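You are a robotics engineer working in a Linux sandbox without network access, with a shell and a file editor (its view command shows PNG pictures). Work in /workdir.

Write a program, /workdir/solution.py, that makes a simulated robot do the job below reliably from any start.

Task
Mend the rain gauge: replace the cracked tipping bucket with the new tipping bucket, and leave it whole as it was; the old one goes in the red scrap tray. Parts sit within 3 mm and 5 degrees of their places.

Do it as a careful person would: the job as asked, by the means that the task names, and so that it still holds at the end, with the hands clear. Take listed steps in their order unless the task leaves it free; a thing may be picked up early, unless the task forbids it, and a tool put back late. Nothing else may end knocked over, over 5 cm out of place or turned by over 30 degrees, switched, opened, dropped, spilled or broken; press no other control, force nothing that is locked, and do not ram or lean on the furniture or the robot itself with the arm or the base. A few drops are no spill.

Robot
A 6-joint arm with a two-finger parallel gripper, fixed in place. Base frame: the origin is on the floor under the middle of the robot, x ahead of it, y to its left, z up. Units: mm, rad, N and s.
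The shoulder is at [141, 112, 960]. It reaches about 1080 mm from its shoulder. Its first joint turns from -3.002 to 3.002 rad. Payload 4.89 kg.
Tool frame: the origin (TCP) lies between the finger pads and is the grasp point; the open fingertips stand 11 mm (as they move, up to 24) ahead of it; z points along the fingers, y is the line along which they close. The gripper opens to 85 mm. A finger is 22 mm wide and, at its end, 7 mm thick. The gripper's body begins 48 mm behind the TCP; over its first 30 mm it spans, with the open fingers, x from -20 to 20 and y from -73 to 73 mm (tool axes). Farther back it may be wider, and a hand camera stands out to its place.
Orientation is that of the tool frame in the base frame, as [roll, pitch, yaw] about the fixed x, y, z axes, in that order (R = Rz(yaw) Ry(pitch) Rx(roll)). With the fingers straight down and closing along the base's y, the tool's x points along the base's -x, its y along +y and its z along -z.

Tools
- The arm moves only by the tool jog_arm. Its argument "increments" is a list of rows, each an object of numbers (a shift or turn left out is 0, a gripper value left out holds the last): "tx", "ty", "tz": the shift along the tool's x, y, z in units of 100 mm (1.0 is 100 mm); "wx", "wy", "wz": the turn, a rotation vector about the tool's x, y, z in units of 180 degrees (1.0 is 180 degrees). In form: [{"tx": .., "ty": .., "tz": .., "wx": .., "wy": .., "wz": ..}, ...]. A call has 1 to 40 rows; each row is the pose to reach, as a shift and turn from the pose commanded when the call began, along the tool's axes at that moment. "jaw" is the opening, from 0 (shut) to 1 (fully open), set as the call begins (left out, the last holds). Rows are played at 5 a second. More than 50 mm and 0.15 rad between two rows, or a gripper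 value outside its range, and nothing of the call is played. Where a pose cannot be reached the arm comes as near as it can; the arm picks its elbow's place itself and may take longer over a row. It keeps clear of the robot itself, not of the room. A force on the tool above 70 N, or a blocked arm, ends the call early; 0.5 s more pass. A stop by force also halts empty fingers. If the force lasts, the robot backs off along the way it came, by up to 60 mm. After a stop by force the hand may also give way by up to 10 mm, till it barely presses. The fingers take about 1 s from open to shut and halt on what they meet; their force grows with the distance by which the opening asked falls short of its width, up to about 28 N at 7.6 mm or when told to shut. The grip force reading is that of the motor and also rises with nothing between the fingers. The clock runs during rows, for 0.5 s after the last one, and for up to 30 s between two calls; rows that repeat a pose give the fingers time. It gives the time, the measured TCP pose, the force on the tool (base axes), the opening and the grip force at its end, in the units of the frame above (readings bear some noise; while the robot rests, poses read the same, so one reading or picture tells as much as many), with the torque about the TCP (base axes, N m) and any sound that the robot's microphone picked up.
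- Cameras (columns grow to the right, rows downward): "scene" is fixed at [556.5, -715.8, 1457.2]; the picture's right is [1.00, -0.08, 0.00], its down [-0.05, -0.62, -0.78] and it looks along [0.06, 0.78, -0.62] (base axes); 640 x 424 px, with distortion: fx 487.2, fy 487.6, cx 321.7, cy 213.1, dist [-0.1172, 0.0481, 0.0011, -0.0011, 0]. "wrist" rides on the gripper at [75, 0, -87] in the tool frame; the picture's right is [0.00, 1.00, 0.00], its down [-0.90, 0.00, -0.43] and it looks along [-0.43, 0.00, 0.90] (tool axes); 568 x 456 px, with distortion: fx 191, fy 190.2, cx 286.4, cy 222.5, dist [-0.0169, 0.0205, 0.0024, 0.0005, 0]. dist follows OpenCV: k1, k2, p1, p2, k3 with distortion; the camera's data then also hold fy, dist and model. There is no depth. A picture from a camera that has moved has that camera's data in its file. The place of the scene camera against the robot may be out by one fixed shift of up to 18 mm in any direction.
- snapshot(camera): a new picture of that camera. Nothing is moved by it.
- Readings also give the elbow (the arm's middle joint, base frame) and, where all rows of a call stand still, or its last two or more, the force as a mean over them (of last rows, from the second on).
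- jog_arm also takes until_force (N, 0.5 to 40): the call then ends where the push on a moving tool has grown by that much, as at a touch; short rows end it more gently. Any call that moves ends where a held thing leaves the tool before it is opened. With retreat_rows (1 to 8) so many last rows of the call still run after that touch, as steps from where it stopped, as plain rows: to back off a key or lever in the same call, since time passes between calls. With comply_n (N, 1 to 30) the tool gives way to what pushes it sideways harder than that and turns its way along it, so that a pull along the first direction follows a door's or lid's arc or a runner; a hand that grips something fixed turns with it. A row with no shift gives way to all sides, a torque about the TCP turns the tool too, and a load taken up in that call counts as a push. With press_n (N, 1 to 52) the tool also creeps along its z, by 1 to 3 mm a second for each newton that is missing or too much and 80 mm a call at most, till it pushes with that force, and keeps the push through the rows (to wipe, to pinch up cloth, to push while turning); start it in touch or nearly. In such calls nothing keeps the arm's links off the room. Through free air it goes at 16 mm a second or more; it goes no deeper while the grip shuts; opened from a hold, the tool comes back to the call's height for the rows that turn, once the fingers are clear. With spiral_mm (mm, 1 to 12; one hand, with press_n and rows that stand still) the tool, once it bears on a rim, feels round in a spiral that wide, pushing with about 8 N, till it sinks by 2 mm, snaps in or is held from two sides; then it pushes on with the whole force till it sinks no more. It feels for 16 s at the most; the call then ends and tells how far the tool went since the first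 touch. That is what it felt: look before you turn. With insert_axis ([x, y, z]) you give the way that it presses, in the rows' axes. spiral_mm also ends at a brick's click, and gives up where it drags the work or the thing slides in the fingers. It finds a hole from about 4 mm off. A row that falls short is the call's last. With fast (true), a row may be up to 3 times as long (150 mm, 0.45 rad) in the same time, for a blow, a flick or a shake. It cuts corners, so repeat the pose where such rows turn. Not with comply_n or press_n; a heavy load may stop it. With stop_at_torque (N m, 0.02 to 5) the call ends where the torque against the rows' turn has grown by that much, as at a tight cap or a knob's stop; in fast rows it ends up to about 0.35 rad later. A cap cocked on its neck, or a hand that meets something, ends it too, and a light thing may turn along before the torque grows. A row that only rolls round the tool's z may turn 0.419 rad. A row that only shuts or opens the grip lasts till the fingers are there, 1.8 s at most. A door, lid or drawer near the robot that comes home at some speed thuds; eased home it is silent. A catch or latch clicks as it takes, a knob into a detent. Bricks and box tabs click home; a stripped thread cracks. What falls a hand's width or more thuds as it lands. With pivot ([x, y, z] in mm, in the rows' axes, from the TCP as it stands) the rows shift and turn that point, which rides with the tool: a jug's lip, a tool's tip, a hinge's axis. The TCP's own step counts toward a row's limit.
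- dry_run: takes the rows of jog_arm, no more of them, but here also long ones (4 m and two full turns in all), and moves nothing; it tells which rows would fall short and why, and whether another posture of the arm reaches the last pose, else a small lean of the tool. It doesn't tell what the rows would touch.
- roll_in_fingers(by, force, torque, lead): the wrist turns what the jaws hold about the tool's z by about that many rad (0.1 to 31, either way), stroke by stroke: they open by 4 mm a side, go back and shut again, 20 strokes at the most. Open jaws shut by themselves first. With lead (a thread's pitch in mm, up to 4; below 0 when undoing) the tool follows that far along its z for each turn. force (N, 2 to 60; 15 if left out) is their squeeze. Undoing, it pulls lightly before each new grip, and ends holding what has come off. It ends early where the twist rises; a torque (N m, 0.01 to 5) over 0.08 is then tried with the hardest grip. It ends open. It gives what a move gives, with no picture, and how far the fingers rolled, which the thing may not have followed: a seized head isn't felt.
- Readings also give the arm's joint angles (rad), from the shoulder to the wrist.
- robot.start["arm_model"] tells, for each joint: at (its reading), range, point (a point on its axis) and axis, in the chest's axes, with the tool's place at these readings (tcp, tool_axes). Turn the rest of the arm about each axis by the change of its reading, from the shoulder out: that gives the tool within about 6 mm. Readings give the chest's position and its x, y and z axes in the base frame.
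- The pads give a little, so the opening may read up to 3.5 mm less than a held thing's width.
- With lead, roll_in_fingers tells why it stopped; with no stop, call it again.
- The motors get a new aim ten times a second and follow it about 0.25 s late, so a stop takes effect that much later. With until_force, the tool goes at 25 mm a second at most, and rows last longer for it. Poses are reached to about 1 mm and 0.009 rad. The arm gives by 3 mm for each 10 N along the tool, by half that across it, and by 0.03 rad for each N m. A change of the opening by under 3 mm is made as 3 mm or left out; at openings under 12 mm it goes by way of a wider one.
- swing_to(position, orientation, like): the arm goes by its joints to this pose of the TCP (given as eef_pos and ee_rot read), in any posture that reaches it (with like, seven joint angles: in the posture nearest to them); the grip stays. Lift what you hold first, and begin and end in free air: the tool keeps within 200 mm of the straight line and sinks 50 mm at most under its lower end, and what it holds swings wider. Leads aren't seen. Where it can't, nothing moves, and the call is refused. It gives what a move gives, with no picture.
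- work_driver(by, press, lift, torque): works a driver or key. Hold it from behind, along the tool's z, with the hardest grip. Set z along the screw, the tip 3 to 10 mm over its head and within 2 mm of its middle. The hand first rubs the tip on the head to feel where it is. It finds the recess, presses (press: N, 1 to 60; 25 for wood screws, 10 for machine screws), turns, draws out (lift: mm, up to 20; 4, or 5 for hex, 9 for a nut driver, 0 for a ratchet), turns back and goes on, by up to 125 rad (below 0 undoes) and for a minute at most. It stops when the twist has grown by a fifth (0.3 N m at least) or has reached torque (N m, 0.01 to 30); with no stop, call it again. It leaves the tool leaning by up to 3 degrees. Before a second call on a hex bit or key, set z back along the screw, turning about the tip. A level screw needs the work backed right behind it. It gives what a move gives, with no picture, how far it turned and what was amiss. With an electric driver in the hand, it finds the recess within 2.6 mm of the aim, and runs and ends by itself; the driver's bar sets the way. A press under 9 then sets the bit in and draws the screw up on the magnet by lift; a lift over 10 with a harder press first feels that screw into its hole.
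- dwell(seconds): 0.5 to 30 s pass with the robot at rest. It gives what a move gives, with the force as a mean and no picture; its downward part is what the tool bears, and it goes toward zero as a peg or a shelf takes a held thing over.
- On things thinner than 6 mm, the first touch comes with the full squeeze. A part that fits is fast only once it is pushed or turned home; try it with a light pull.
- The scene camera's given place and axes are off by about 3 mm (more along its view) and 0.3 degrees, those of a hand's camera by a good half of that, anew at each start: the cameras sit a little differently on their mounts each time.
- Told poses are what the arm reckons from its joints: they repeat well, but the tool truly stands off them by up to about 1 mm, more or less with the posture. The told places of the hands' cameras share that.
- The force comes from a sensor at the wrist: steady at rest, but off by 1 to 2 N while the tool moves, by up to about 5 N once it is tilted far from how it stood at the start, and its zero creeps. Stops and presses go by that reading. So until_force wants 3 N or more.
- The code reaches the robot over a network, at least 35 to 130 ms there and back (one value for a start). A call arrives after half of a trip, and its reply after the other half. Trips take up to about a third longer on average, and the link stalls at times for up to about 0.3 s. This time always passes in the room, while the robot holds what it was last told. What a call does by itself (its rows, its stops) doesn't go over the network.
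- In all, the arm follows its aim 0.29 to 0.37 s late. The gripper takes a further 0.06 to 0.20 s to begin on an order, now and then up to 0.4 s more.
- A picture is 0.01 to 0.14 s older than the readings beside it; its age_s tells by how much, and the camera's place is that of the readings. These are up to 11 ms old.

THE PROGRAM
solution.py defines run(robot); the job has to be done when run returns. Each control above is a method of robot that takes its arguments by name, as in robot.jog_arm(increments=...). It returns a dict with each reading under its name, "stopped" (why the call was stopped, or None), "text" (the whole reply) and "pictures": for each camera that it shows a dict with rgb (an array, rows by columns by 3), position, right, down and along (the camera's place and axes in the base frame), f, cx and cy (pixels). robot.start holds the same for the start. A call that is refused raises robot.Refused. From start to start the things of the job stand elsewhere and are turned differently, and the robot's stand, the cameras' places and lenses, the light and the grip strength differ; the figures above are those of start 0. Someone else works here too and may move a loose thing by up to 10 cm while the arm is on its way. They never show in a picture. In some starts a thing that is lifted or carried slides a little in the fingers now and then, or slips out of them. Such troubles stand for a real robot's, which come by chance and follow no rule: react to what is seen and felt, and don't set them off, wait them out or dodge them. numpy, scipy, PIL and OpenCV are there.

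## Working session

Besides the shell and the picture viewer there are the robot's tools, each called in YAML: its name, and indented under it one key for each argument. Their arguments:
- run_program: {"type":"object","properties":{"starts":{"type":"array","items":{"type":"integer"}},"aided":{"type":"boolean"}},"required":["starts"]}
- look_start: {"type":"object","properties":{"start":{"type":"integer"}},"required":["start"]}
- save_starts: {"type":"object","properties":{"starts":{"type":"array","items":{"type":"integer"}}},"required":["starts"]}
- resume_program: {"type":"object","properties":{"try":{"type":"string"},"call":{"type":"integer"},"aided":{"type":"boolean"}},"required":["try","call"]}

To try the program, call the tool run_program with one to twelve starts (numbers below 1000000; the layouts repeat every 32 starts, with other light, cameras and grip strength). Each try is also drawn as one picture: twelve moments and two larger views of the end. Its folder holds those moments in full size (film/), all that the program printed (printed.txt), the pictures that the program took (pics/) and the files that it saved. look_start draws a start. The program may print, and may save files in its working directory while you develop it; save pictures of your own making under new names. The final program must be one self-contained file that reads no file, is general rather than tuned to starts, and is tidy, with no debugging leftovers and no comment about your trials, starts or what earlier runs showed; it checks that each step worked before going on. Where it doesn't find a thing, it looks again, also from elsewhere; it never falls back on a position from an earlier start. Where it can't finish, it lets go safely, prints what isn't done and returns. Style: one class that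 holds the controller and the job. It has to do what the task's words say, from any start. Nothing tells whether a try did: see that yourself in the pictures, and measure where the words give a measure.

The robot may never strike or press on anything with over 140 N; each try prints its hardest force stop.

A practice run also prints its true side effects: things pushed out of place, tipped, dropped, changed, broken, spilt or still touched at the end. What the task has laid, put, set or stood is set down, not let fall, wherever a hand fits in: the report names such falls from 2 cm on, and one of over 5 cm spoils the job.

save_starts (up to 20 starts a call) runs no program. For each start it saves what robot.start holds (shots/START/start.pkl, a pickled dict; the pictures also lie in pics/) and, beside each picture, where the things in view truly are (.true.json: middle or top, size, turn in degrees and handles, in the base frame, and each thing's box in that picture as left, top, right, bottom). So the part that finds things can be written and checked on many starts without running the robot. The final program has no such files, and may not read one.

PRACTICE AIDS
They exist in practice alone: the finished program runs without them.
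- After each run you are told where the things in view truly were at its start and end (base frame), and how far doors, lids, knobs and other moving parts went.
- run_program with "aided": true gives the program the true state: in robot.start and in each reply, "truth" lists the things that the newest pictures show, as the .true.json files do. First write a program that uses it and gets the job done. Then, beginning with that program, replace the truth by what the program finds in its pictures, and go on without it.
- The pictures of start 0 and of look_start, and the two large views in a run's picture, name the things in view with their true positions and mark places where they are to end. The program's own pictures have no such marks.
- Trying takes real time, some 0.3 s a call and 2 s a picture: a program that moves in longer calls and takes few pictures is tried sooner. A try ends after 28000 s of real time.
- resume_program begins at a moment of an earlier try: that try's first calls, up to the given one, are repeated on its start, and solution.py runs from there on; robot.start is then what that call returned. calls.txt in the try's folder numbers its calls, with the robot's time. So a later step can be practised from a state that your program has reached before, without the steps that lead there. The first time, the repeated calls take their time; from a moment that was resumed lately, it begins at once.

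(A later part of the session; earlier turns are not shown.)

resume_program:
  try: "009_start2"
  call: 120
  aided: true

```text
start 2: the program ran to its end; ended at 253 s after 77 calls; force stops 0; side effects: rg bridge is still touched; picture: runs/011_start2/film.png
truly, at the start (base frame, mm): rain gauge base middle [341.0, 693.0, 757.0], turned -145.0 degrees; new tipping bucket middle [319.0, 487.0, 749.0], turned -53.0 degrees; funnel cover middle [341.0, 693.0, 794.0], turned -145.0 degrees; scrap top [498.0, 461.0, 742.0], turned -90.0 degrees
truly, at the end (base frame, mm): rain gauge base middle [341.0, 693.0, 757.0], turned -145.0 degrees; new tipping bucket middle [340.0, 692.0, 779.0], turned -145.0 degrees; pivot clip middle [341.0, 696.0, 801.0], turned -145.0 degrees; funnel cover middle [526.0, 661.0, 778.0], turned -89.0 degrees; cracked tipping bucket middle [498.0, 462.0, 753.0], turned -90.0 degrees; grey kit board middle [407.0, 721.0, 734.0], turned -90.0 degrees; red scrap tray middle [498.0, 461.0, 753.0], turned -90.0 degrees; leaflet middle [716.0, 721.0, 863.0], turned -89.0 degrees
(0, 0) hover [-0.8 -0.1] end [-0.1 -0.3] dz 3.4 STOP [0.4 0.2] -0.5 inhand z 12 0
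(0.5, 0) hover [-0.4 -0.4] end [ 0.2 -0.1] dz -0.3  [0.  0.6] -0.2 inhand z 11 0
(1, 0) hover [ 0.2 -0.5] end [ 0.3 -0.3] dz -0.2  [-0.4  0.4] 0.5 inhand z 11 0
(1.5, 0) hover [ 1.3 -0.2] end [ 0.4 -0.1] dz 0.1  [-1.   1.2] -0.1 inhand z 11 0
(2, 0) hover [ 0.9 -0.4] end [ 0.9 -0.1] dz 1.5 STOP [-1.4  0.5] -0.2 inhand z 11 0
(3, 0) hover [ 1.8 -0.4] end [ 1.1 -0.3] dz 3.8 STOP [-1.1  0. ] 0.2 inhand z 11 0
(-0.5, 0) hover [-1.3 -0.3] end [-1.3 -0.7] dz 5.6 STOP [0. 0.] 0.0 inhand z 11 0
(-1, 0) hover [-2.6 -0.4] end [-2.  -0.6] dz 6.4 STOP [-0.2 -0.1] 0.1 inhand z 11 0
(-1.5, 0) hover [-3.2 -0.8] end [-3.1 -0.5] dz 7.8 STOP [-0.6 -0.1] 0.7 inhand z 11 0
(-2, 0) hover [-2.7 -0.7] end [-2.5 -0.7] dz 7.0 STOP [0.  0.2] 0.0 inhand z 11 0
(-3, 0) hover [-3.6 -0.9] end [-4.7 -0.9] dz 7.8 STOP [-0.3 -0.5] 0.1 inhand z 11 0
(0, 0.5) hover [-1.2  0. ] end [-0.4  0. ] dz 3.7 STOP [-0.1 -0.2] -0.1 inhand z 11 0
(0, 1) hover [-1.4  0.1] end [-1.3  1. ] dz 10.3 STOP [-0.5  0.2] 0.4 inhand z 12 0
(0, 1.5) hover [-1.3  0.9] end [-1.2  1.1] dz 10.1 STOP [-0.6 -0.4] 0.8 inhand z 11 0
(0, 2) hover [-1.1  1.2] end [-1.   1.7] dz 12.3 STOP [-0.9  0. ] 0.5 inhand z 12 0
(0, -0.5) hover [-1.4 -1.1] end [-0.4 -1.1] dz 3.1 STOP [2.8 0.2] -1.4 inhand z 11 0
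(0, -1) hover [-1.4 -1.7] end [-1.6 -1.3] dz 10.4 STOP [-0.2 -0.6] 0.5 inhand z 12 0
(0, -1.5) hover [-1.5 -2.1] end [-1.2 -2.4] dz 13.7 STOP [0. 0.] -0.3 inhand z 11 0
(0, -2) hover [-1.5 -2.4] end [-1.3 -2.5] dz 13.8 STOP [-0.5 -0.2] -0.1 inhand z 11 0
```

resume_program:
  try: "009_start2"
  call: 146
  aided: true

```text
start 2: the program ran to its end; ended at 243 s after 53 calls; force stops 0; side effects: rg funnel is still touched; picture: runs/012_start2/film.png
truly, at the start (base frame, mm): rain gauge base middle [341.0, 693.0, 757.0], turned -145.0 degrees; new tipping bucket middle [319.0, 487.0, 749.0], turned -53.0 degrees; funnel cover middle [341.0, 693.0, 794.0], turned -145.0 degrees; scrap top [498.0, 461.0, 742.0], turned -90.0 degrees
truly, at the end (base frame, mm): rain gauge base middle [341.0, 693.0, 757.0], turned -145.0 degrees; funnel cover middle [341.0, 695.0, 805.0], turned -145.0 degrees; cracked tipping bucket middle [498.0, 462.0, 753.0], turned -90.0 degrees; scrap top [498.0, 461.0, 742.0], turned -90.0 degrees; grey kit board middle [407.0, 721.0, 734.0], turned -90.0 degrees; red scrap tray middle [498.0, 461.0, 753.0], turned -90.0 degrees; leaflet middle [716.0, 721.0, 863.0], turned -89.0 degrees
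(0, 0) hover [-0.3  0.2] end [0.1 0.2] dz 0.7  [1.3 0.1] -0.9 inhand z 19 0
(1, 0) hover [0.8 0.1] end [0.9 0.1] dz 0.4  [-0.2  0.2] -0.6 inhand z 18 0
(2, 0) hover [ 1.9 -0.1] end [1.3 0.2] dz -0.1  [-1.2  0.1] -0.5 inhand z 18 0
(3, 0) hover [ 3.2 -0.1] end [1.8 0.1] dz 1.1 STOP [-1.9  0.1] -1.0 inhand z 18 1
(-1, 0) hover [-1.7  0.1] end [-1.7 -0. ] dz 4.8 STOP [-0.4 -0.1] 0.7 inhand z 18 1
(-2, 0) hover [-2.8  0.1] end [-2.9 -0.1] dz 4.9 STOP [-0.8  0.6] 0.4 inhand z 18 0
(-3, 0) hover [-3.9  0. ] end [-3.8 -0.2] dz 4.7 STOP [-0.4  0.1] 0.4 inhand z 19 0
(0, 0.7) hover [-0.8  0.7] end [-0.3  0.7] dz 3.9 STOP [0.3 0. ] -0.6 inhand z 18 0
(0, 1.4) hover [-0.7  1.6] end [-0.6  1.4] dz 3.9 STOP [0.7 0.1] 0.7 inhand z 19 0
(0, 2.1) hover [-1.4  2.1] end [-1.2  1.9] dz 4.6 STOP [-0.6 -0.4] 0.4 inhand z 19 0
(0, -0.7) hover [-0.7 -1.2] end [-0.1 -0.9] dz 2.9 STOP [0.8 0.5] -0.1 inhand z 18 0
(0, -1.4) hover [-1.1 -1.1] end [-1.4 -1.2] dz 4.7 STOP [-0.2  0.3] 0.0 inhand z 19 0
(0, -2.1) hover [-1.3 -1.7] end [-0.6 -1.6] dz 9.1 STOP [-0.   0.5] -1.3 inhand z 18 0
```

```bash
cd /workdir; ls; ls dev; wc -l dev/*.py solution.py
```

```text
dev
pics
runs
shots
solution.py
start0
aided_body.py
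coarse.py
data.py
e1.py
e2.py
e3.py
e4.py
e5.py
fit.py
lib.py
mont.py
tr.py
  142 dev/aided_body.py
   67 dev/coarse.py
   32 dev/data.py
   28 dev/e1.py
   39 dev/e2.py
   36 dev/e3.py
   39 dev/e4.py
   16 dev/e5.py
  114 dev/fit.py
   45 dev/lib.py
   18 dev/mont.py
   11 dev/tr.py
  211 solution.py
  798 total
```

```bash
cd /workdir; cat dev/coarse.py; cat dev/fit.py
```

```text
import numpy as np, cv2, pickle, json, time, sys
BOARD_Z=738.
def unit(a): return np.array([np.cos(a),np.sin(a)])
def rot2(a): return np.array([[np.cos(a),-np.sin(a)],[np.sin(a),np.cos(a)]])
class View:
    def __init__(s,pic):
        s.rgb=pic['rgb'].astype(np.float32); s.grey=s.rgb.mean(2)
        s.o=np.array(pic['position'],float); s.R=np.array([pic['right'],pic['down'],pic['along']],float).T
        s.K=np.array([[pic['f'],0,pic['cx']],[0,pic.get('fy',pic['f']),pic['cy']],[0,0,1.]]); s.dist=np.array(pic.get('dist',[0]*5),float)
    def project(s,P):
        c=(P-s.o)@s.R; z=np.maximum(c[...,2],1e-3); x=np.clip(c[...,0]/z,-3,3); y=np.clip(c[...,1]/z,-3,3)
        k1,k2,p1,p2,k3=s.dist; r=x*x+y*y; g=1+r*(k1+r*(k2+r*k3))
        return np.stack([s.K[0,0]*(x*g+2*p1*x*y+p2*(r+2*x*x))+s.K[0,2], s.K[1,1]*(y*g+p1*(r+2*y*y)+2*p2*x*y)+s.K[1,2]],-1)
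    def plan(s,z,centre,half,res,yaw=0):
        a=np.arange(-half,half+res/2,res); X,Y=np.meshgrid(a,a); xy=np.stack([X,Y],-1)@rot2(yaw).T+centre
        uv=s.project(np.dstack([xy,np.full(X.shape,z)])).astype(np.float32)
        h,w=s.grey.shape
        ok=(uv[...,0]>=0)&(uv[...,0]<=w-1)&(uv[...,1]>=0)&(uv[...,1]<=h-1)
        return cv2.remap(s.rgb,uv[...,0],uv[...,1],cv2.INTER_LINEAR),ok,xy
def rect(size,yaw,res,n):
    a=(np.arange(n)-n//2)*res; X,Y=np.meshgrid(a,a); q=np.stack([X,Y],-1)@rot2(yaw)
    return np.clip((size[0]/2-abs(q[...,0]))/res+.5,0,1)*np.clip((size[1]/2-abs(q[...,1]))/res+.5,0,1)
def find_rim(v,centre,half,z=834.,res=2.):
    im,ok,xy=v.plan(z,centre,half,res); g=np.log(im.mean(2)+10); g[~ok]=np.log(60)
    n=int(140/res)|1; best=[]
    for yaw in np.radians(np.arange(0,180,4)):
        inner=rect((114,44),yaw,res,n); mean=cv2.filter2D(g,-1,inner/inner.sum())
        sides=[]
        a=(np.arange(n)-n//2)*res; X,Y=np.meshgrid(a,a); q=np.stack([X,Y],-1)@rot2(yaw)
        ring=rect((126,56),yaw,res,n)-rect((119,49),yaw,res,n); lip=inner-rect((106,36),yaw,res,n)
        ends=abs(q[...,0])-abs(q[...,1])>35
        for m in (ends&(q[...,0]>0),ends&(q[...,0]<0),~ends&(q[...,1]>0),~ends&(q[...,1]<0)):
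            k=ring*m/(ring*m).sum()-0.5*lip*m/(lip*m).sum()
            sides.append(cv2.filter2D(g,-1,k)-0.5*mean)
        sc=np.min(sides,0)*.5+np.mean(sides,0)*.5; i=np.unravel_index(sc.argmax(),sc.shape); best.append((sc[i],xy[i],yaw))
    best.sort(key=lambda b:-b[0])
    second=max([b[0] for b in best if np.linalg.norm(b[1]-best[0][1])>50]+[0])
    return best[0]+(second,)
def find_board(v,gauge):
    res=4.
    im,ok,xy=v.plan(BOARD_Z,gauge,800,res)
    L=np.log(im+8); lum=L.mean(2); warm=L[...,0]-L[...,2]
    d=np.linalg.norm(xy-gauge,axis=2)
    near=ok&(d>100)&(d<190)
    H,ex,ey=np.histogram2d(lum[near],warm[near],bins=(40,60),range=((3.5,5.6),(-.6,.9)))
    H=cv2.GaussianBlur(H,(0,0),1.5); i,j=np.unravel_index(H.argmax(),H.shape); l0,w0=ex[i]+.026,ey[j]+.0125
    grey=ok&(abs(lum-l0)<.3)&(abs(warm-w0)<.12); wood=ok&(warm-w0>.25)&(lum>l0-.3); floor=ok&(lum<l0-.6)
    inside=(grey*1.-wood*2.-floor*.5).astype(np.float32); outside=(wood*1.-grey*1.).astype(np.float32)
    n=len(lum); best=(-1e9,)
    for deg in np.arange(0,180,1.):
        M=cv2.getRotationMatrix2D((n//2,n//2),deg,1)
        a,b=[cv2.warpAffine(m,M,(n,n)) for m in (inside,outside)]
        box=lambda m,w,h: cv2.boxFilter(m,-1,(int(w/res)|1,int(h/res)|1),normalize=False,borderType=0)
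        sc=box(a,820,360)+box(b,860,400)-box(b,820,360)
        hx,hy=int(370/res),int(150/res)
        sc=sc[n//2-hy:n//2+hy+1,n//2-hx:n//2+hx+1]
        i=np.unravel_index(sc.argmax(),sc.shape)
        if sc[i]>best[0]: best=(sc[i],gauge+rot2(np.radians(deg))@(np.array([i[1]-hx,i[0]-hy])*res),np.radians(deg))
    return best
if __name__=='__main__':
  for s in range(32):
    st=pickle.load(open(f'shots/{s}/start.pkl','rb')); v=View(st['pictures']['scene'])
    T={x['name']:x for c in('scene','wrist') for x in json.load(open(f'shots/{s}/pics/000_{c}.true.json'))['things']}
    t=time.time(); sc,p,yaw,sec=find_rim(v,np.array([300.,0]),900)
    g=T['funnel cover']; t1=time.time()
    b=find_board(v,p)
    print(s,f"{sc:.2f} {sec:.2f}",p-g['centre'][:2],round((np.degrees(yaw)-g['yaw']+90)%180-90),'board',round(b[0]*16/820/360,2),np.round(b[1]-(p-g['centre'][:2])),round(np.degrees(b[2])),T.get('grey kit board',{}).get('centre'),f'{t1-t:.1f} {time.time()-t1:.1f}')
import numpy as np, cv2
from scipy.spatial.transform import Rotation
from scipy.ndimage import map_coordinates, gaussian_filter1d
def rotation(v): return Rotation.from_rotvec(v).as_matrix()
class Pose:
    def __init__(s,p,R): s.p=np.array(p,float); s.R=np.array(R,float)
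    def __matmul__(s,o):
        return Pose(s.p+s.R@o.p,s.R@o.R) if isinstance(o,Pose) else np.asarray(o)@s.R.T+s.p
    def inv(s): return Pose(-s.R.T@s.p,s.R.T)
    def moved(s,d): return s@Pose(d[:3],rotation(d[3:6]))
    @property
    def yaw(s): return np.arctan2(s.R[1,0],s.R[0,0])
def flat(xy,z,yaw): return Pose([xy[0],xy[1],z],rotation([0,0,yaw]))
def box(x,y,z): return np.array([[a,b,c] for a in x for b in y for c in z],float)
def prism(xz,y): return np.array([[a,b,c] for a,c in xz for b in y],float)
def tip(w): return 11+np.sqrt(57.2**2-(w/2-5)**2)-np.sqrt(57.2**2-37.5**2)
def gripper(w):
    t=tip(w); out=[box((-40,24),(-75,75),(-46,-70))]
    for s in(-1,1):
        out.append(box((-11.5,11.5),(s*w/2,s*(w/2+7.5)),(t,t-38)))
        out.append(box((-8,8),(s*(w/2+6),s*(w/2+16)),(t-12,t-38)))
        out.append(box((-14,14),(s*(w/2+6),s*(w/2+34)),(t-30,t-58)))
        out.append(np.r_[box((-20,20),(s*(w/2+1),s*(w/2+15)),(t-37,t-48)),box((-20,20),(s*6,s*20),(-58,-66))])
    return out
class View:
    def __init__(s,pic,tool=None,width=85):
        s.rgb=pic['rgb'].astype(np.float32); s.told=Pose(pic['position'],np.array([pic['right'],pic['down'],pic['along']],float).T)
        s.f=np.array([pic['f'],pic.get('fy',pic['f'])]); s.c=np.array([pic['cx'],pic['cy']])-.5; s.dist=np.array(pic.get('dist',[0]*5),float)
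        s.pose=s.told; s.tool=tool; s.width=width
    def project(s,P,pose=None):
        pose=pose or s.pose
        c=(P-pose.p)@pose.R; z=np.maximum(c[...,2],1.); x=np.clip(c[...,0]/z,-2.5,2.5); y=np.clip(c[...,1]/z,-2.5,2.5)
        k1,k2,p1,p2,k3=s.dist; r=x*x+y*y; g=1+r*(k1+r*(k2+r*k3))
        return np.stack([x*g+2*p1*x*y+p2*(r+2*x*x),y*g+p1*(r+2*y*y)+2*p2*x*y],-1)*s.f+s.c
    def mask(s,solids,grow=0):
        m=np.zeros(s.rgb.shape[:2],np.uint8)
        for b in solids: cv2.fillConvexPoly(m,np.int32(np.round(cv2.convexHull(np.float32(s.project(b)))*8)),1,shift=3)
        return cv2.dilate(m,np.ones((2*grow+1,)*2,np.uint8))>0
    def hidden(s,solids=()):
        return s.mask([s.tool@b for b in gripper(s.width)]+list(solids),3)
    def feature(s,kind):
        r,g,b=np.moveaxis(s.rgb,2,0)
        if kind=='dark': return -(r+g+b)/3
        if kind=='blue': return 255*(b-r)/(b+r+30)
        if kind=='red': return 255*(r-g)/(r+g+30)
        if kind=='yellow': return 255*(g-b)/(g+b+30)
    def plan(s,frame,half,res):
        X,Y=np.meshgrid(np.arange(-half[0],half[0]+res/2,res),-np.arange(-half[1],half[1]+res/2,res))
        uv=s.project(frame@np.dstack([X,Y,X*0])).astype(np.float32)
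        return cv2.remap(s.rgb,uv[...,0],uv[...,1],cv2.INTER_CUBIC)
def outline(view,solids,pose,hidden,step=2.):
    """points (part frame) on the silhouette, with the outward normals in the picture"""
    hulls=[]; pts=[]; nrm=[]; own=[]
    for k,b in enumerate(solids):
        uv=view.project(pose@b); i=cv2.convexHull(np.float32(uv),returnPoints=False)[:,0]; j=np.roll(i,-1)
        e=uv[j]-uv[i]; L=np.linalg.norm(e,axis=1); n=np.c_[e[:,1],-e[:,0]]/np.maximum(L,1e-6)[:,None]
        n*=np.sign(((uv[i]-uv[i].mean(0))*n).sum())
        hulls.append((n,(n*uv[i]).sum(1)))
        for a,c,l,m in zip(i,j,L,n):
            if l<4: continue
            t=np.linspace(1.5/l,1-1.5/l,int(min(l,400)/step))[:,None]
            pts.append(b[a]+t*(b[c]-b[a])); nrm.append(np.tile(m,(len(t),1))); own.append(np.full(len(t),k))
    if not pts: return np.zeros((0,3)),np.zeros((0,2))
    pts,nrm,own=map(np.concatenate,(pts,nrm,own)); uv=view.project(pose@pts)
    h,w=hidden.shape; keep=(uv>4).all(1)&(uv<[w-5,h-5]).all(1)
    keep[keep]=~hidden[np.int32(uv[keep,1]+.5),np.int32(uv[keep,0]+.5)]
    for k,(n,d) in enumerate(hulls):
        for out in(.5,1.5): keep&=(own==k)|(((uv+out*nrm)@n.T-d).max(1)>0)
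    return pts[keep],nrm[keep]
def edges(img,uv,n,reach):
    s=np.arange(-reach-2,reach+2.01,.25); t=np.c_[-n[:,1],n[:,0]]
    prof=0
    for a in(-.8,0,.8):
        q=uv[:,None]+a*t[:,None]+s[:,None]*n[:,None]; prof=prof+map_coordinates(img,[q[...,1],q[...,0]],order=1,mode='nearest')/3
    g=-4*gaussian_filter1d(prof,2.6,axis=1,order=1,mode='nearest')
    sc=g*np.exp(-.5*(s/(1.5*reach))**2); sc[:,abs(s)>reach]=-1e9
    sc[:,1:-1][(g[:,1:-1]<g[:,2:])|(g[:,1:-1]<g[:,:-2])]=-1e9
    i=np.clip(sc.argmax(1),1,len(s)-2); r=np.arange(len(i)); a,b,c=g[r,i-1],g[r,i],g[r,i+1]
    off=s[i]+.25*np.clip(.5*(a-c)/np.minimum(a-2*b+c,-1e-6),-.5,.5)
    return off,np.where(sc[r,i]>0,b,0)
def fit(views,solids,kind,pose,sigma,mount=None,msig=None,reaches=(6,4,3,2,1.5,1.5),occ=(),bias=0.,minstr=4):
    x=np.zeros(13); sig=np.r_[sigma,msig if msig is not None else [1e-6]*6,max(bias,1e-6)]; mount=np.zeros(6) if mount is None else mount
    imgs=[v.feature(kind) for v in views]
    for reach in reaches:
        obs=[]
        for v,img in zip(views,imgs):
            v.pose=v.told.moved(mount+x[6:12]); P=pose.moved(x)
            pts,n=outline(v,solids,P,v.hidden(occ)); uv=v.project(P@pts); off,st=edges(img,uv,n,reach)
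            obs.append((v,pts,n,(uv*n).sum(1)+off,st))
        def res(x): return np.concatenate([(v.project(pose.moved(x)@pts,v.told.moved(mount+x[6:12]))*n).sum(1)+x[12]-t for v,pts,n,t,st in obs])
        st=np.concatenate([o[4] for o in obs]); w0=np.clip(st/minstr-1,0,1)
        r=res(x); J=np.stack([(res(x+np.eye(13)[k]*1e-4)-r)/1e-4*sig[k] for k in range(13)],1)
        y0=x/sig; y=y0.copy()
        for it in range(6):
            e=r+J@(y-y0); w=w0/(1+(e/(reach/3))**2)**2*.5
            y=np.linalg.solve(J.T@(J*w[:,None])+np.eye(13),J.T@(w*(J@y0-r)))
        x=y*sig
    e=res(x); good=(abs(e)<.8)&(w0>.5)
    per=[]; k=0
    for o in obs: m=slice(k,k+len(o[1])); k+=len(o[1]); per.append((len(o[1]),round(good[m].mean(),2) if len(o[1]) else 0,round(float(np.sqrt(np.mean(e[m][good[m]]**2))),2) if good[m].any() else 0))
    for v in views: v.pose=v.told.moved(mount+x[6:12])
    return pose.moved(x),mount+x[6:12],dict(per=per,bias=round(x[12],2),x=x,good=good.mean() if len(good) else 0,obs=obs,e=e,cov=np.sqrt(np.diag(np.linalg.inv(J.T@(J*w[:,None])+np.eye(13))))*sig)
def draw(v,solids,pose,S=4,pad=15,occ=(),gamma=.7,size=None):
    pts,n=outline(v,solids,pose,v.hidden(occ),1.5); uv=v.project(pose@pts)
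    al=v.project(pose@np.concatenate(solids)); lo=np.maximum(np.int32(al.min(0))-pad,0); hi=np.int32(al.max(0))+pad
    if size: c=(lo+hi)//2; lo=np.maximum(c-np.array(size)//2,0); hi=lo+size
    im=cv2.resize((255*(v.rgb[lo[1]:hi[1],lo[0]:hi[0],::-1]/255)**gamma).astype(np.uint8),None,fx=S,fy=S,interpolation=cv2.INTER_CUBIC)
    for q in (uv-lo+.5)*S-.5: cv2.circle(im,tuple(np.int32(q*16)),12,(0,0,255),-1,cv2.LINE_AA,4)
    return im
def tile(ims,cols):
    h=max(i.shape[0] for i in ims); w=max(i.shape[1] for i in ims)
    ims=[cv2.copyMakeBorder(i,0,h-i.shape[0],0,w-i.shape[1],0) for i in ims]
    while len(ims)%cols: ims.append(ims[0]*0)
    return np.vstack([np.hstack(ims[i:i+cols]) for i in range(0,len(ims),cols)])
```

```bash
cd /workdir; cat dev/data.py; cat dev/aided_body.py; cat dev/tr.py dev/mont.py
```

```text
import json,glob,cv2,numpy as np,pickle
from scipy.spatial.transform import Rotation
def load(d):
    log=json.load(open(d+'/log.json')); fs=sorted(glob.glob(d+'/pics/*.png'))[2:]
    assert len(fs)==len(log),(d,len(fs),len(log))
    for e,f in zip(log,fs):
        e['file']=f; e['T']={t['name']:t for t in e['truth'] or []}
        e['R']=Rotation.from_euler('xyz',e['rot']).as_matrix(); e['p']=np.array(e['pos'])
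    return log
def pic(e):
    p=json.load(open(e['file'][:-4]+'.json')); p['rgb']=cv2.imread(e['file'])[:,:,::-1].copy(); return p
RUNS=['runs/008_start28']+sorted(glob.glob('runs/009_*'))
from fit import *
np.set_printoptions(precision=2,suppress=True,linewidth=200)
def view(e): return View(pic(e),Pose(e['p'],e['R']),e['width'])
def tagged(log,tag,k=0):
    m=[e for e in log if e['tag']==tag]; return m[k] if len(m)>k else None
def true(e,n):
    t=e['T'][n]; return flat(t['centre'],t['foot_top_z'][0],np.radians(t['yaw']))
RIM=[box((-59.8,59.8),(-24.8,24.8),(80,))]
def calib(log):
    es=[tagged(log,t) for t in('side cover','high funnel cover','look funnel cover','at funnel cover')]
    vs=[view(e) for e in es]; T=true(es[0],'funnel cover')
    h=np.arctan2(es[2]['R'][1,0],es[2]['R'][0,0])
    P,m,info=fit(vs,RIM,'dark',flat(T.p,754,h),[3,3,.01,.002,.002,.03],msig=[2,2,2,.002,.002,.002],bias=.3)
    return P,m,info
def cview(e,m): v=view(e); v.pose=v.told.moved(m); return v
SLITS=[box((s*(x-1),s*(x+1)),(-13,13),(0,)) for s in(-1,1) for x in(39,43,47,51)]
CLIP=[box((-8,8),(-23,23),(35.8,42))]+[prism([(-6.6,0),(6.6,0),(8,3),(8,42),(-8,42),(-8,3)],(s*19.3,s*23)) for s in(-1,1)]+[box((-8,8),(s*14,s*22),(16.6,19.5)) for s in(-1,1)]
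SIDE=[(-36,0),(36,0),(36,3.5),(3,23),(-3,23),(-36,3.5)]
BUCKET=[box((-36,36),(-12,12),(0,1)),box((-.75,.75),(-12,12),(0,23))]+[prism(SIDE,(s*10.5,s*12)) for s in(-1,1)]
def head(e): return np.arctan2(e['R'][1,0],e['R'][0,0])
from scipy.spatial.transform import Rotation
_f=open('trace.txt','w')
def print(*a): _f.write(' '.join(map(str,a))+'\n'); _f.flush()
def wrap(a): return (a+np.pi)%(2*np.pi)-np.pi
def tool_axes(heading,tilt=0.):
    c,s=np.cos(heading),np.sin(heading)
    return np.array([[c,s,0],[s,-c,0],[0,0,-1.]])@Rotation.from_euler('y',-tilt).as_matrix()
class Lost(Exception): pass
class Job:
    def __init__(s,robot):
        s.robot=robot; s.reading=robot.start; s.log=[]; s.truth={}
        s.aim_p,s.aim_R=s.measured(); s.heading=np.arctan2(s.aim_R[1,0],s.aim_R[0,0]); s.tilt=0.
        s.axis=np.array(robot.start['arm_model']['point'][0][:2]); s.holding=None
        s.note(robot.start)
    def note(s,o):
        for t in o.get('truth') or []: s.truth[t['name']]=t
    def measured(s): return np.array(s.reading['eef_pos'],float),Rotation.from_euler('xyz',s.reading['ee_rot']).as_matrix()
    def pan(s,p):
        d=np.asarray(p)[:2]-s.axis; return np.arctan2(d[1],d[0])-np.arcsin(133.3/np.linalg.norm(d))
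    def roll(s,p,h): return wrap(np.pi+s.pan(p)-h)
    def reach(s,z): return np.hypot(np.sqrt(813.**2-(z+242-960)**2)+100,133.3)
    def within(s,p):
        p=np.array(p,float); d=p[:2]-s.axis; p[:2]=s.axis+d*min(1,s.reach(p[2])/np.linalg.norm(d)); return p
    def easy(s,p,yaw): return min((yaw,yaw+np.pi),key=lambda h:abs(s.roll(p,h)))
    def move(s,p,heading=None,jaw=None,speed=180.,hold=1,tag='',**kw):
        p=np.array(p,float); heading=s.heading if heading is None else heading
        turn=s.pan(p)-s.pan(s.aim_p)-(s.roll(p,heading)-s.roll(s.aim_p,s.heading))
        n=int(min(38,np.ceil(max(1,1.3*np.linalg.norm(p-s.aim_p)/(speed/5),1.3*abs(turn)/.13))))
        t=np.arange(1,n+1)/n; t=t-.25*np.sin(2*np.pi*t)/(2*np.pi)
        rows=[]
        for f in list(t)+[1.]*hold:
            R=tool_axes(s.heading+f*turn)
            d=s.aim_R.T@(p-s.aim_p)*f/100; w=Rotation.from_matrix(s.aim_R.T@R).as_rotvec()/np.pi
            rows.append(dict(zip(('tx','ty','tz','wx','wy','wz'),map(float,(*d,*w)))))
        if jaw is not None: kw['jaw']=jaw/85
        o=s.reading=s.robot.jog_arm(increments=rows,**kw)
        q,Rm=s.measured(); err=q-p; rerr=Rotation.from_matrix(Rm@R.T).as_rotvec()
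        extra=[l for l in o['text'].split('chest axes')[1].split('\n')[1:] if 'force on the tool changed' not in l]
        print(f"{tag} t={o['time_s']} p={o['eef_pos']} e={np.round(err,1)} r={np.round(rerr*1000)} F={o['contact_force']} w={o['width']} g={o['grasp_force']} {'STOP' if o['stopped'] else ''} {extra or ''}")
        if o['stopped']:
            line=p-s.aim_p; f=np.clip((q-s.aim_p)@line/max(line@line,1e-6),0,1)
            s.aim_p=s.aim_p+f*line; s.heading+=f*turn; s.aim_R=tool_axes(s.heading)
            if 'changed by as much' not in o['stopped']: raise Lost(o['stopped'])
        else:
            free=np.linalg.norm(o['contact_force'])<2.5 and not s.holding
            s.aim_p=p+(.2*err if free else 0); s.aim_R=Rotation.from_rotvec(.2*rerr*free).as_matrix()@R; s.heading=heading
        return o
    def jaw(s,w): return s.move(s.aim_p,jaw=w,hold=1,tag='jaw')
    def snap(s,tag,cam='wrist'):
        o=s.robot.snapshot(camera=cam); s.note(o)
        r=s.reading; s.log.append(dict(tag=tag,cam=cam,t=r['time_s'],pos=r['eef_pos'],rot=r['ee_rot'],width=r['width'],truth=o.get('truth')))
        json.dump(s.log,open('log.json','w'))
        if s.holding:
            t=s.truth[s.holding]; q,R=s.measured()
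            print('  inhand',tag,np.round(R.T@(t['centre']-q),1),'tilt',t['tilt'],'yaw',round(np.degrees(wrap(2*(np.radians(t['yaw'])-s.heading))/2),1),'seen' if any(x['name']==s.holding for x in o['truth']) else 'UNSEEN')
        return o
    def where(s,n): t=s.truth[n]; return np.array(t['centre'][:2],float),np.radians(t['yaw'])
    def up(s,z,**kw): return s.move([*s.aim_p[:2],z],**kw)
    def spot(s,size,others):
        c,a=s.board; best=None
        boxes=[]
        for n in others:
            p,y=s.where(n); z=s.truth[n]['size']; boxes.append(outline(p,y,z))
        for u in np.arange(-400,401,15):
            for v in np.arange(-150,151,15):
                p=c+rot2(a)@[u,v]
                if np.linalg.norm(p-s.axis)>820: continue
                for y in (a,a+np.pi/2):
                    o=outline(p,y,size); q=abs((o-c)@rot2(a)).max(0)
                    if q[0]>380 or q[1]>150: continue
                    gap=min(np.linalg.norm(o[:,None]-b,axis=2).min() for b in boxes)
                    cost=np.linalg.norm(p-s.where('rain gauge base')[0])-10*min(gap,75)
                    if best is None or cost<best[0]: best=(cost,p,s.easy(p,y),gap)
        print('spot',best); return best[1:3]
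    def pick(s,n,foot,grip,open_w,look,carry,heading=None):
        for k in range(3):
            p,y=s.where(n); h=s.easy(p,y) if heading is None else heading+wrap(2*(y-heading))/2
            s.move([*p,s.aim_p[2]],h,jaw=85,tag='over '+n); s.snap('high '+n)
            p,y=s.where(n); h=h+wrap(2*(y-h))/2
            s.move([*p,foot+look],h,tag='look'); s.snap('look '+n)
            p2,y2=s.where(n)
            if np.linalg.norm(p2-p)<2: break
            print('MOVED',n,p,p2)
            s.up(carry)
        s.move([*p,foot+grip+25],h,jaw=open_w,tag='pre')
        s.move([*p,foot+grip],h,until_force=6,tag='down'); s.snap('at '+n)
        p2,y2=s.where(n)
        if np.linalg.norm(p2-p)>2: print('MOVED LATE',n,p,p2); s.up(carry); return s.pick(n,foot,grip,open_w,look,carry,heading)
        s.jaw(0); s.holding=n; s.snap('gripped '+n)
        s.up(foot+grip+14,speed=20,tag='pull'); 
        s.up(carry,speed=100,tag='lift'); s.snap('lifted '+n)
    def put(s,p,h,z,open_w,press=0):
        n=s.holding
        s.move([*p,s.aim_p[2]],h,tag='carry'); s.snap('carried '+n)
        s.move([*p,z+(14 if n!='funnel cover' else 12)],h,speed=60,tag='lower'); s.snap('hover '+n)
        if n=='new tipping bucket':
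            s.move([*p,z+.5],h,until_force=3,speed=8,tag='seat')
        else: s.move([*p,z-4],h,until_force=4,speed=10,tag='touch')
        s.snap('down '+n)
        if press:
            z0=s.aim_p[2]
            for d in (4,7,10,13):
                o=s.up(z0-d,speed=10,tag='press')
                if 'snap' in o['text']: break
            else: print('NOSNAP')
            s.move([*s.aim_p[:2],s.reading['eef_pos'][2]],tag='ease')
        s.holding=None
        s.jaw(open_w); s.up(z+50,speed=100,tag='clear'); s.jaw(85); s.snap('left '+n); print('  left',s.truth[n])
        s.up(868)
    def run(s):
        v=View(s.robot.start['pictures']['scene'])
        g,gy=s.where('rain gauge base'); b=find_board(v,g); s.board=b[1:]
        mid=(g+s.where('new tipping bucket')[0])/2
        h=s.easy(mid,s.board[1]+np.pi/2); c,a=s.board
        mid=c+unit(a)*((mid-c)@unit(a))-60*unit(h)
        s.move(s.within([*mid,1010]),h,tag='survey'); s.snap('survey')
        s.move(s.within([*mid,940]),h,tag='survey'); s.snap('survey')
        H=s.easy(g,gy)
        s.move(s.within([*g,885]),H+np.pi/2*np.sign(s.roll(g,H)),tag='side'); s.snap('side cover')
        s.move(s.within([*g,880]),H)
        others=['rain gauge base','red scrap tray','new tipping bucket']
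        s.pick('funnel cover',754,58,85,122,868,H)
        p,hc=s.spot((124,54),others); s.put(p,hc,796,85)
        s.pick('pivot clip',760,32,70,70,835,H)
        p,hp=s.spot((30,70),others+['funnel cover']); s.up(862); s.put(p,hp,770,70)
        s.pick('cracked tipping bucket',768,35.5,46,50,862,H)
        p,y=s.where('red scrap tray'); s.move([*p,862],s.easy(p,y)); s.snap('tray'); p,y=s.where('red scrap tray')
        s.put(p,s.easy(p,y),777.5,44)
        s.move([*g,868],H); s.up(815); s.snap('empty seat'); s.up(862)
        s.pick('new tipping bucket',738,35.5,56,65,862)
        s.put(g,H,803.5,44)
        s.pick('pivot clip',738,32,70,70,862,hp); s.put(g,H,792,70,press=1)
        s.pick('funnel cover',738,58,85,122,868,hc); s.put(g,H,812,85,press=1)
def outline(p,y,size):
    t=np.linspace(-1,1,7); q=np.concatenate([np.c_[t,t*0+k] for k in(-1,0,1)]+[np.c_[t*0+k,t] for k in(-1,1)])*size[:2]/2
    return p+q@rot2(y).T
def run(robot):
    j=Job(robot)
    try: j.run()
    except Lost as e:
        print('LOST',e); n=j.holding; j.holding=None; j.snap('lost'); j.snap('lost','scene'); print('  fell',j.truth.get(n))
        j.jaw(85); j.snap('lost open')
import sys,re,numpy as np
for d in sys.argv[1:]:
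    print('==',d); prev=None
    for l in open(d+'/trace.txt'):
        m=re.match(r'  inhand (.*) \[(.*)\] tilt (\S+) yaw (\S+) (\S+)',l)
        if m:
            v=np.array(m[2].split()+[m[3]],float)
            if not m[1].startswith('gripped') and (abs(v-prev)>1.6).any(): print('  SLIDE',l.strip(),'from',prev)
            prev=v
        elif re.search('MOVED|LOST|fell|NOSNAP',l) or ("['" in l and 'snap' not in l and 'pop' not in l): print('  ',l.strip()[:330])
        elif 'snap' in l: print('   snap',re.search(r'p=.*\] w',l)[0])
import sys,cv2,numpy as np
# usage: mont.py out cols scale x0,y0,x1,y1|all files...
out,cols,sc,box=sys.argv[1],int(sys.argv[2]),float(sys.argv[3]),sys.argv[4]
g=1.0
fs=sys.argv[5:]
if fs[0].startswith('g='): g=float(fs[0][2:]); fs=fs[1:]
ims=[]
for f in fs:
    im=cv2.imread(f)
    if box!='all':
        x0,y0,x1,y1=map(int,box.split(',')); im=im[y0:y1,x0:x1]
    im=(255*(im/255.)**g).astype(np.uint8)
    im=cv2.resize(im,None,fx=sc,fy=sc,interpolation=cv2.INTER_CUBIC if sc>=1 else cv2.INTER_AREA)
    p=f.split('/'); cv2.putText(im,(p[1] if len(p)>2 else '')[-9:]+' '+p[-1][:-4],(3,14),0,0.45,(0,255,255),1); ims.append(im)
h=max(i.shape[0] for i in ims); w=max(i.shape[1] for i in ims)
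ims=[cv2.copyMakeBorder(i,0,h-i.shape[0],0,w-i.shape[1],0) for i in ims]
while len(ims)%cols: ims.append(ims[0]*0)
cv2.imwrite(out,np.vstack([np.hstack(ims[i:i+cols]) for i in range(0,len(ims),cols)]))
```

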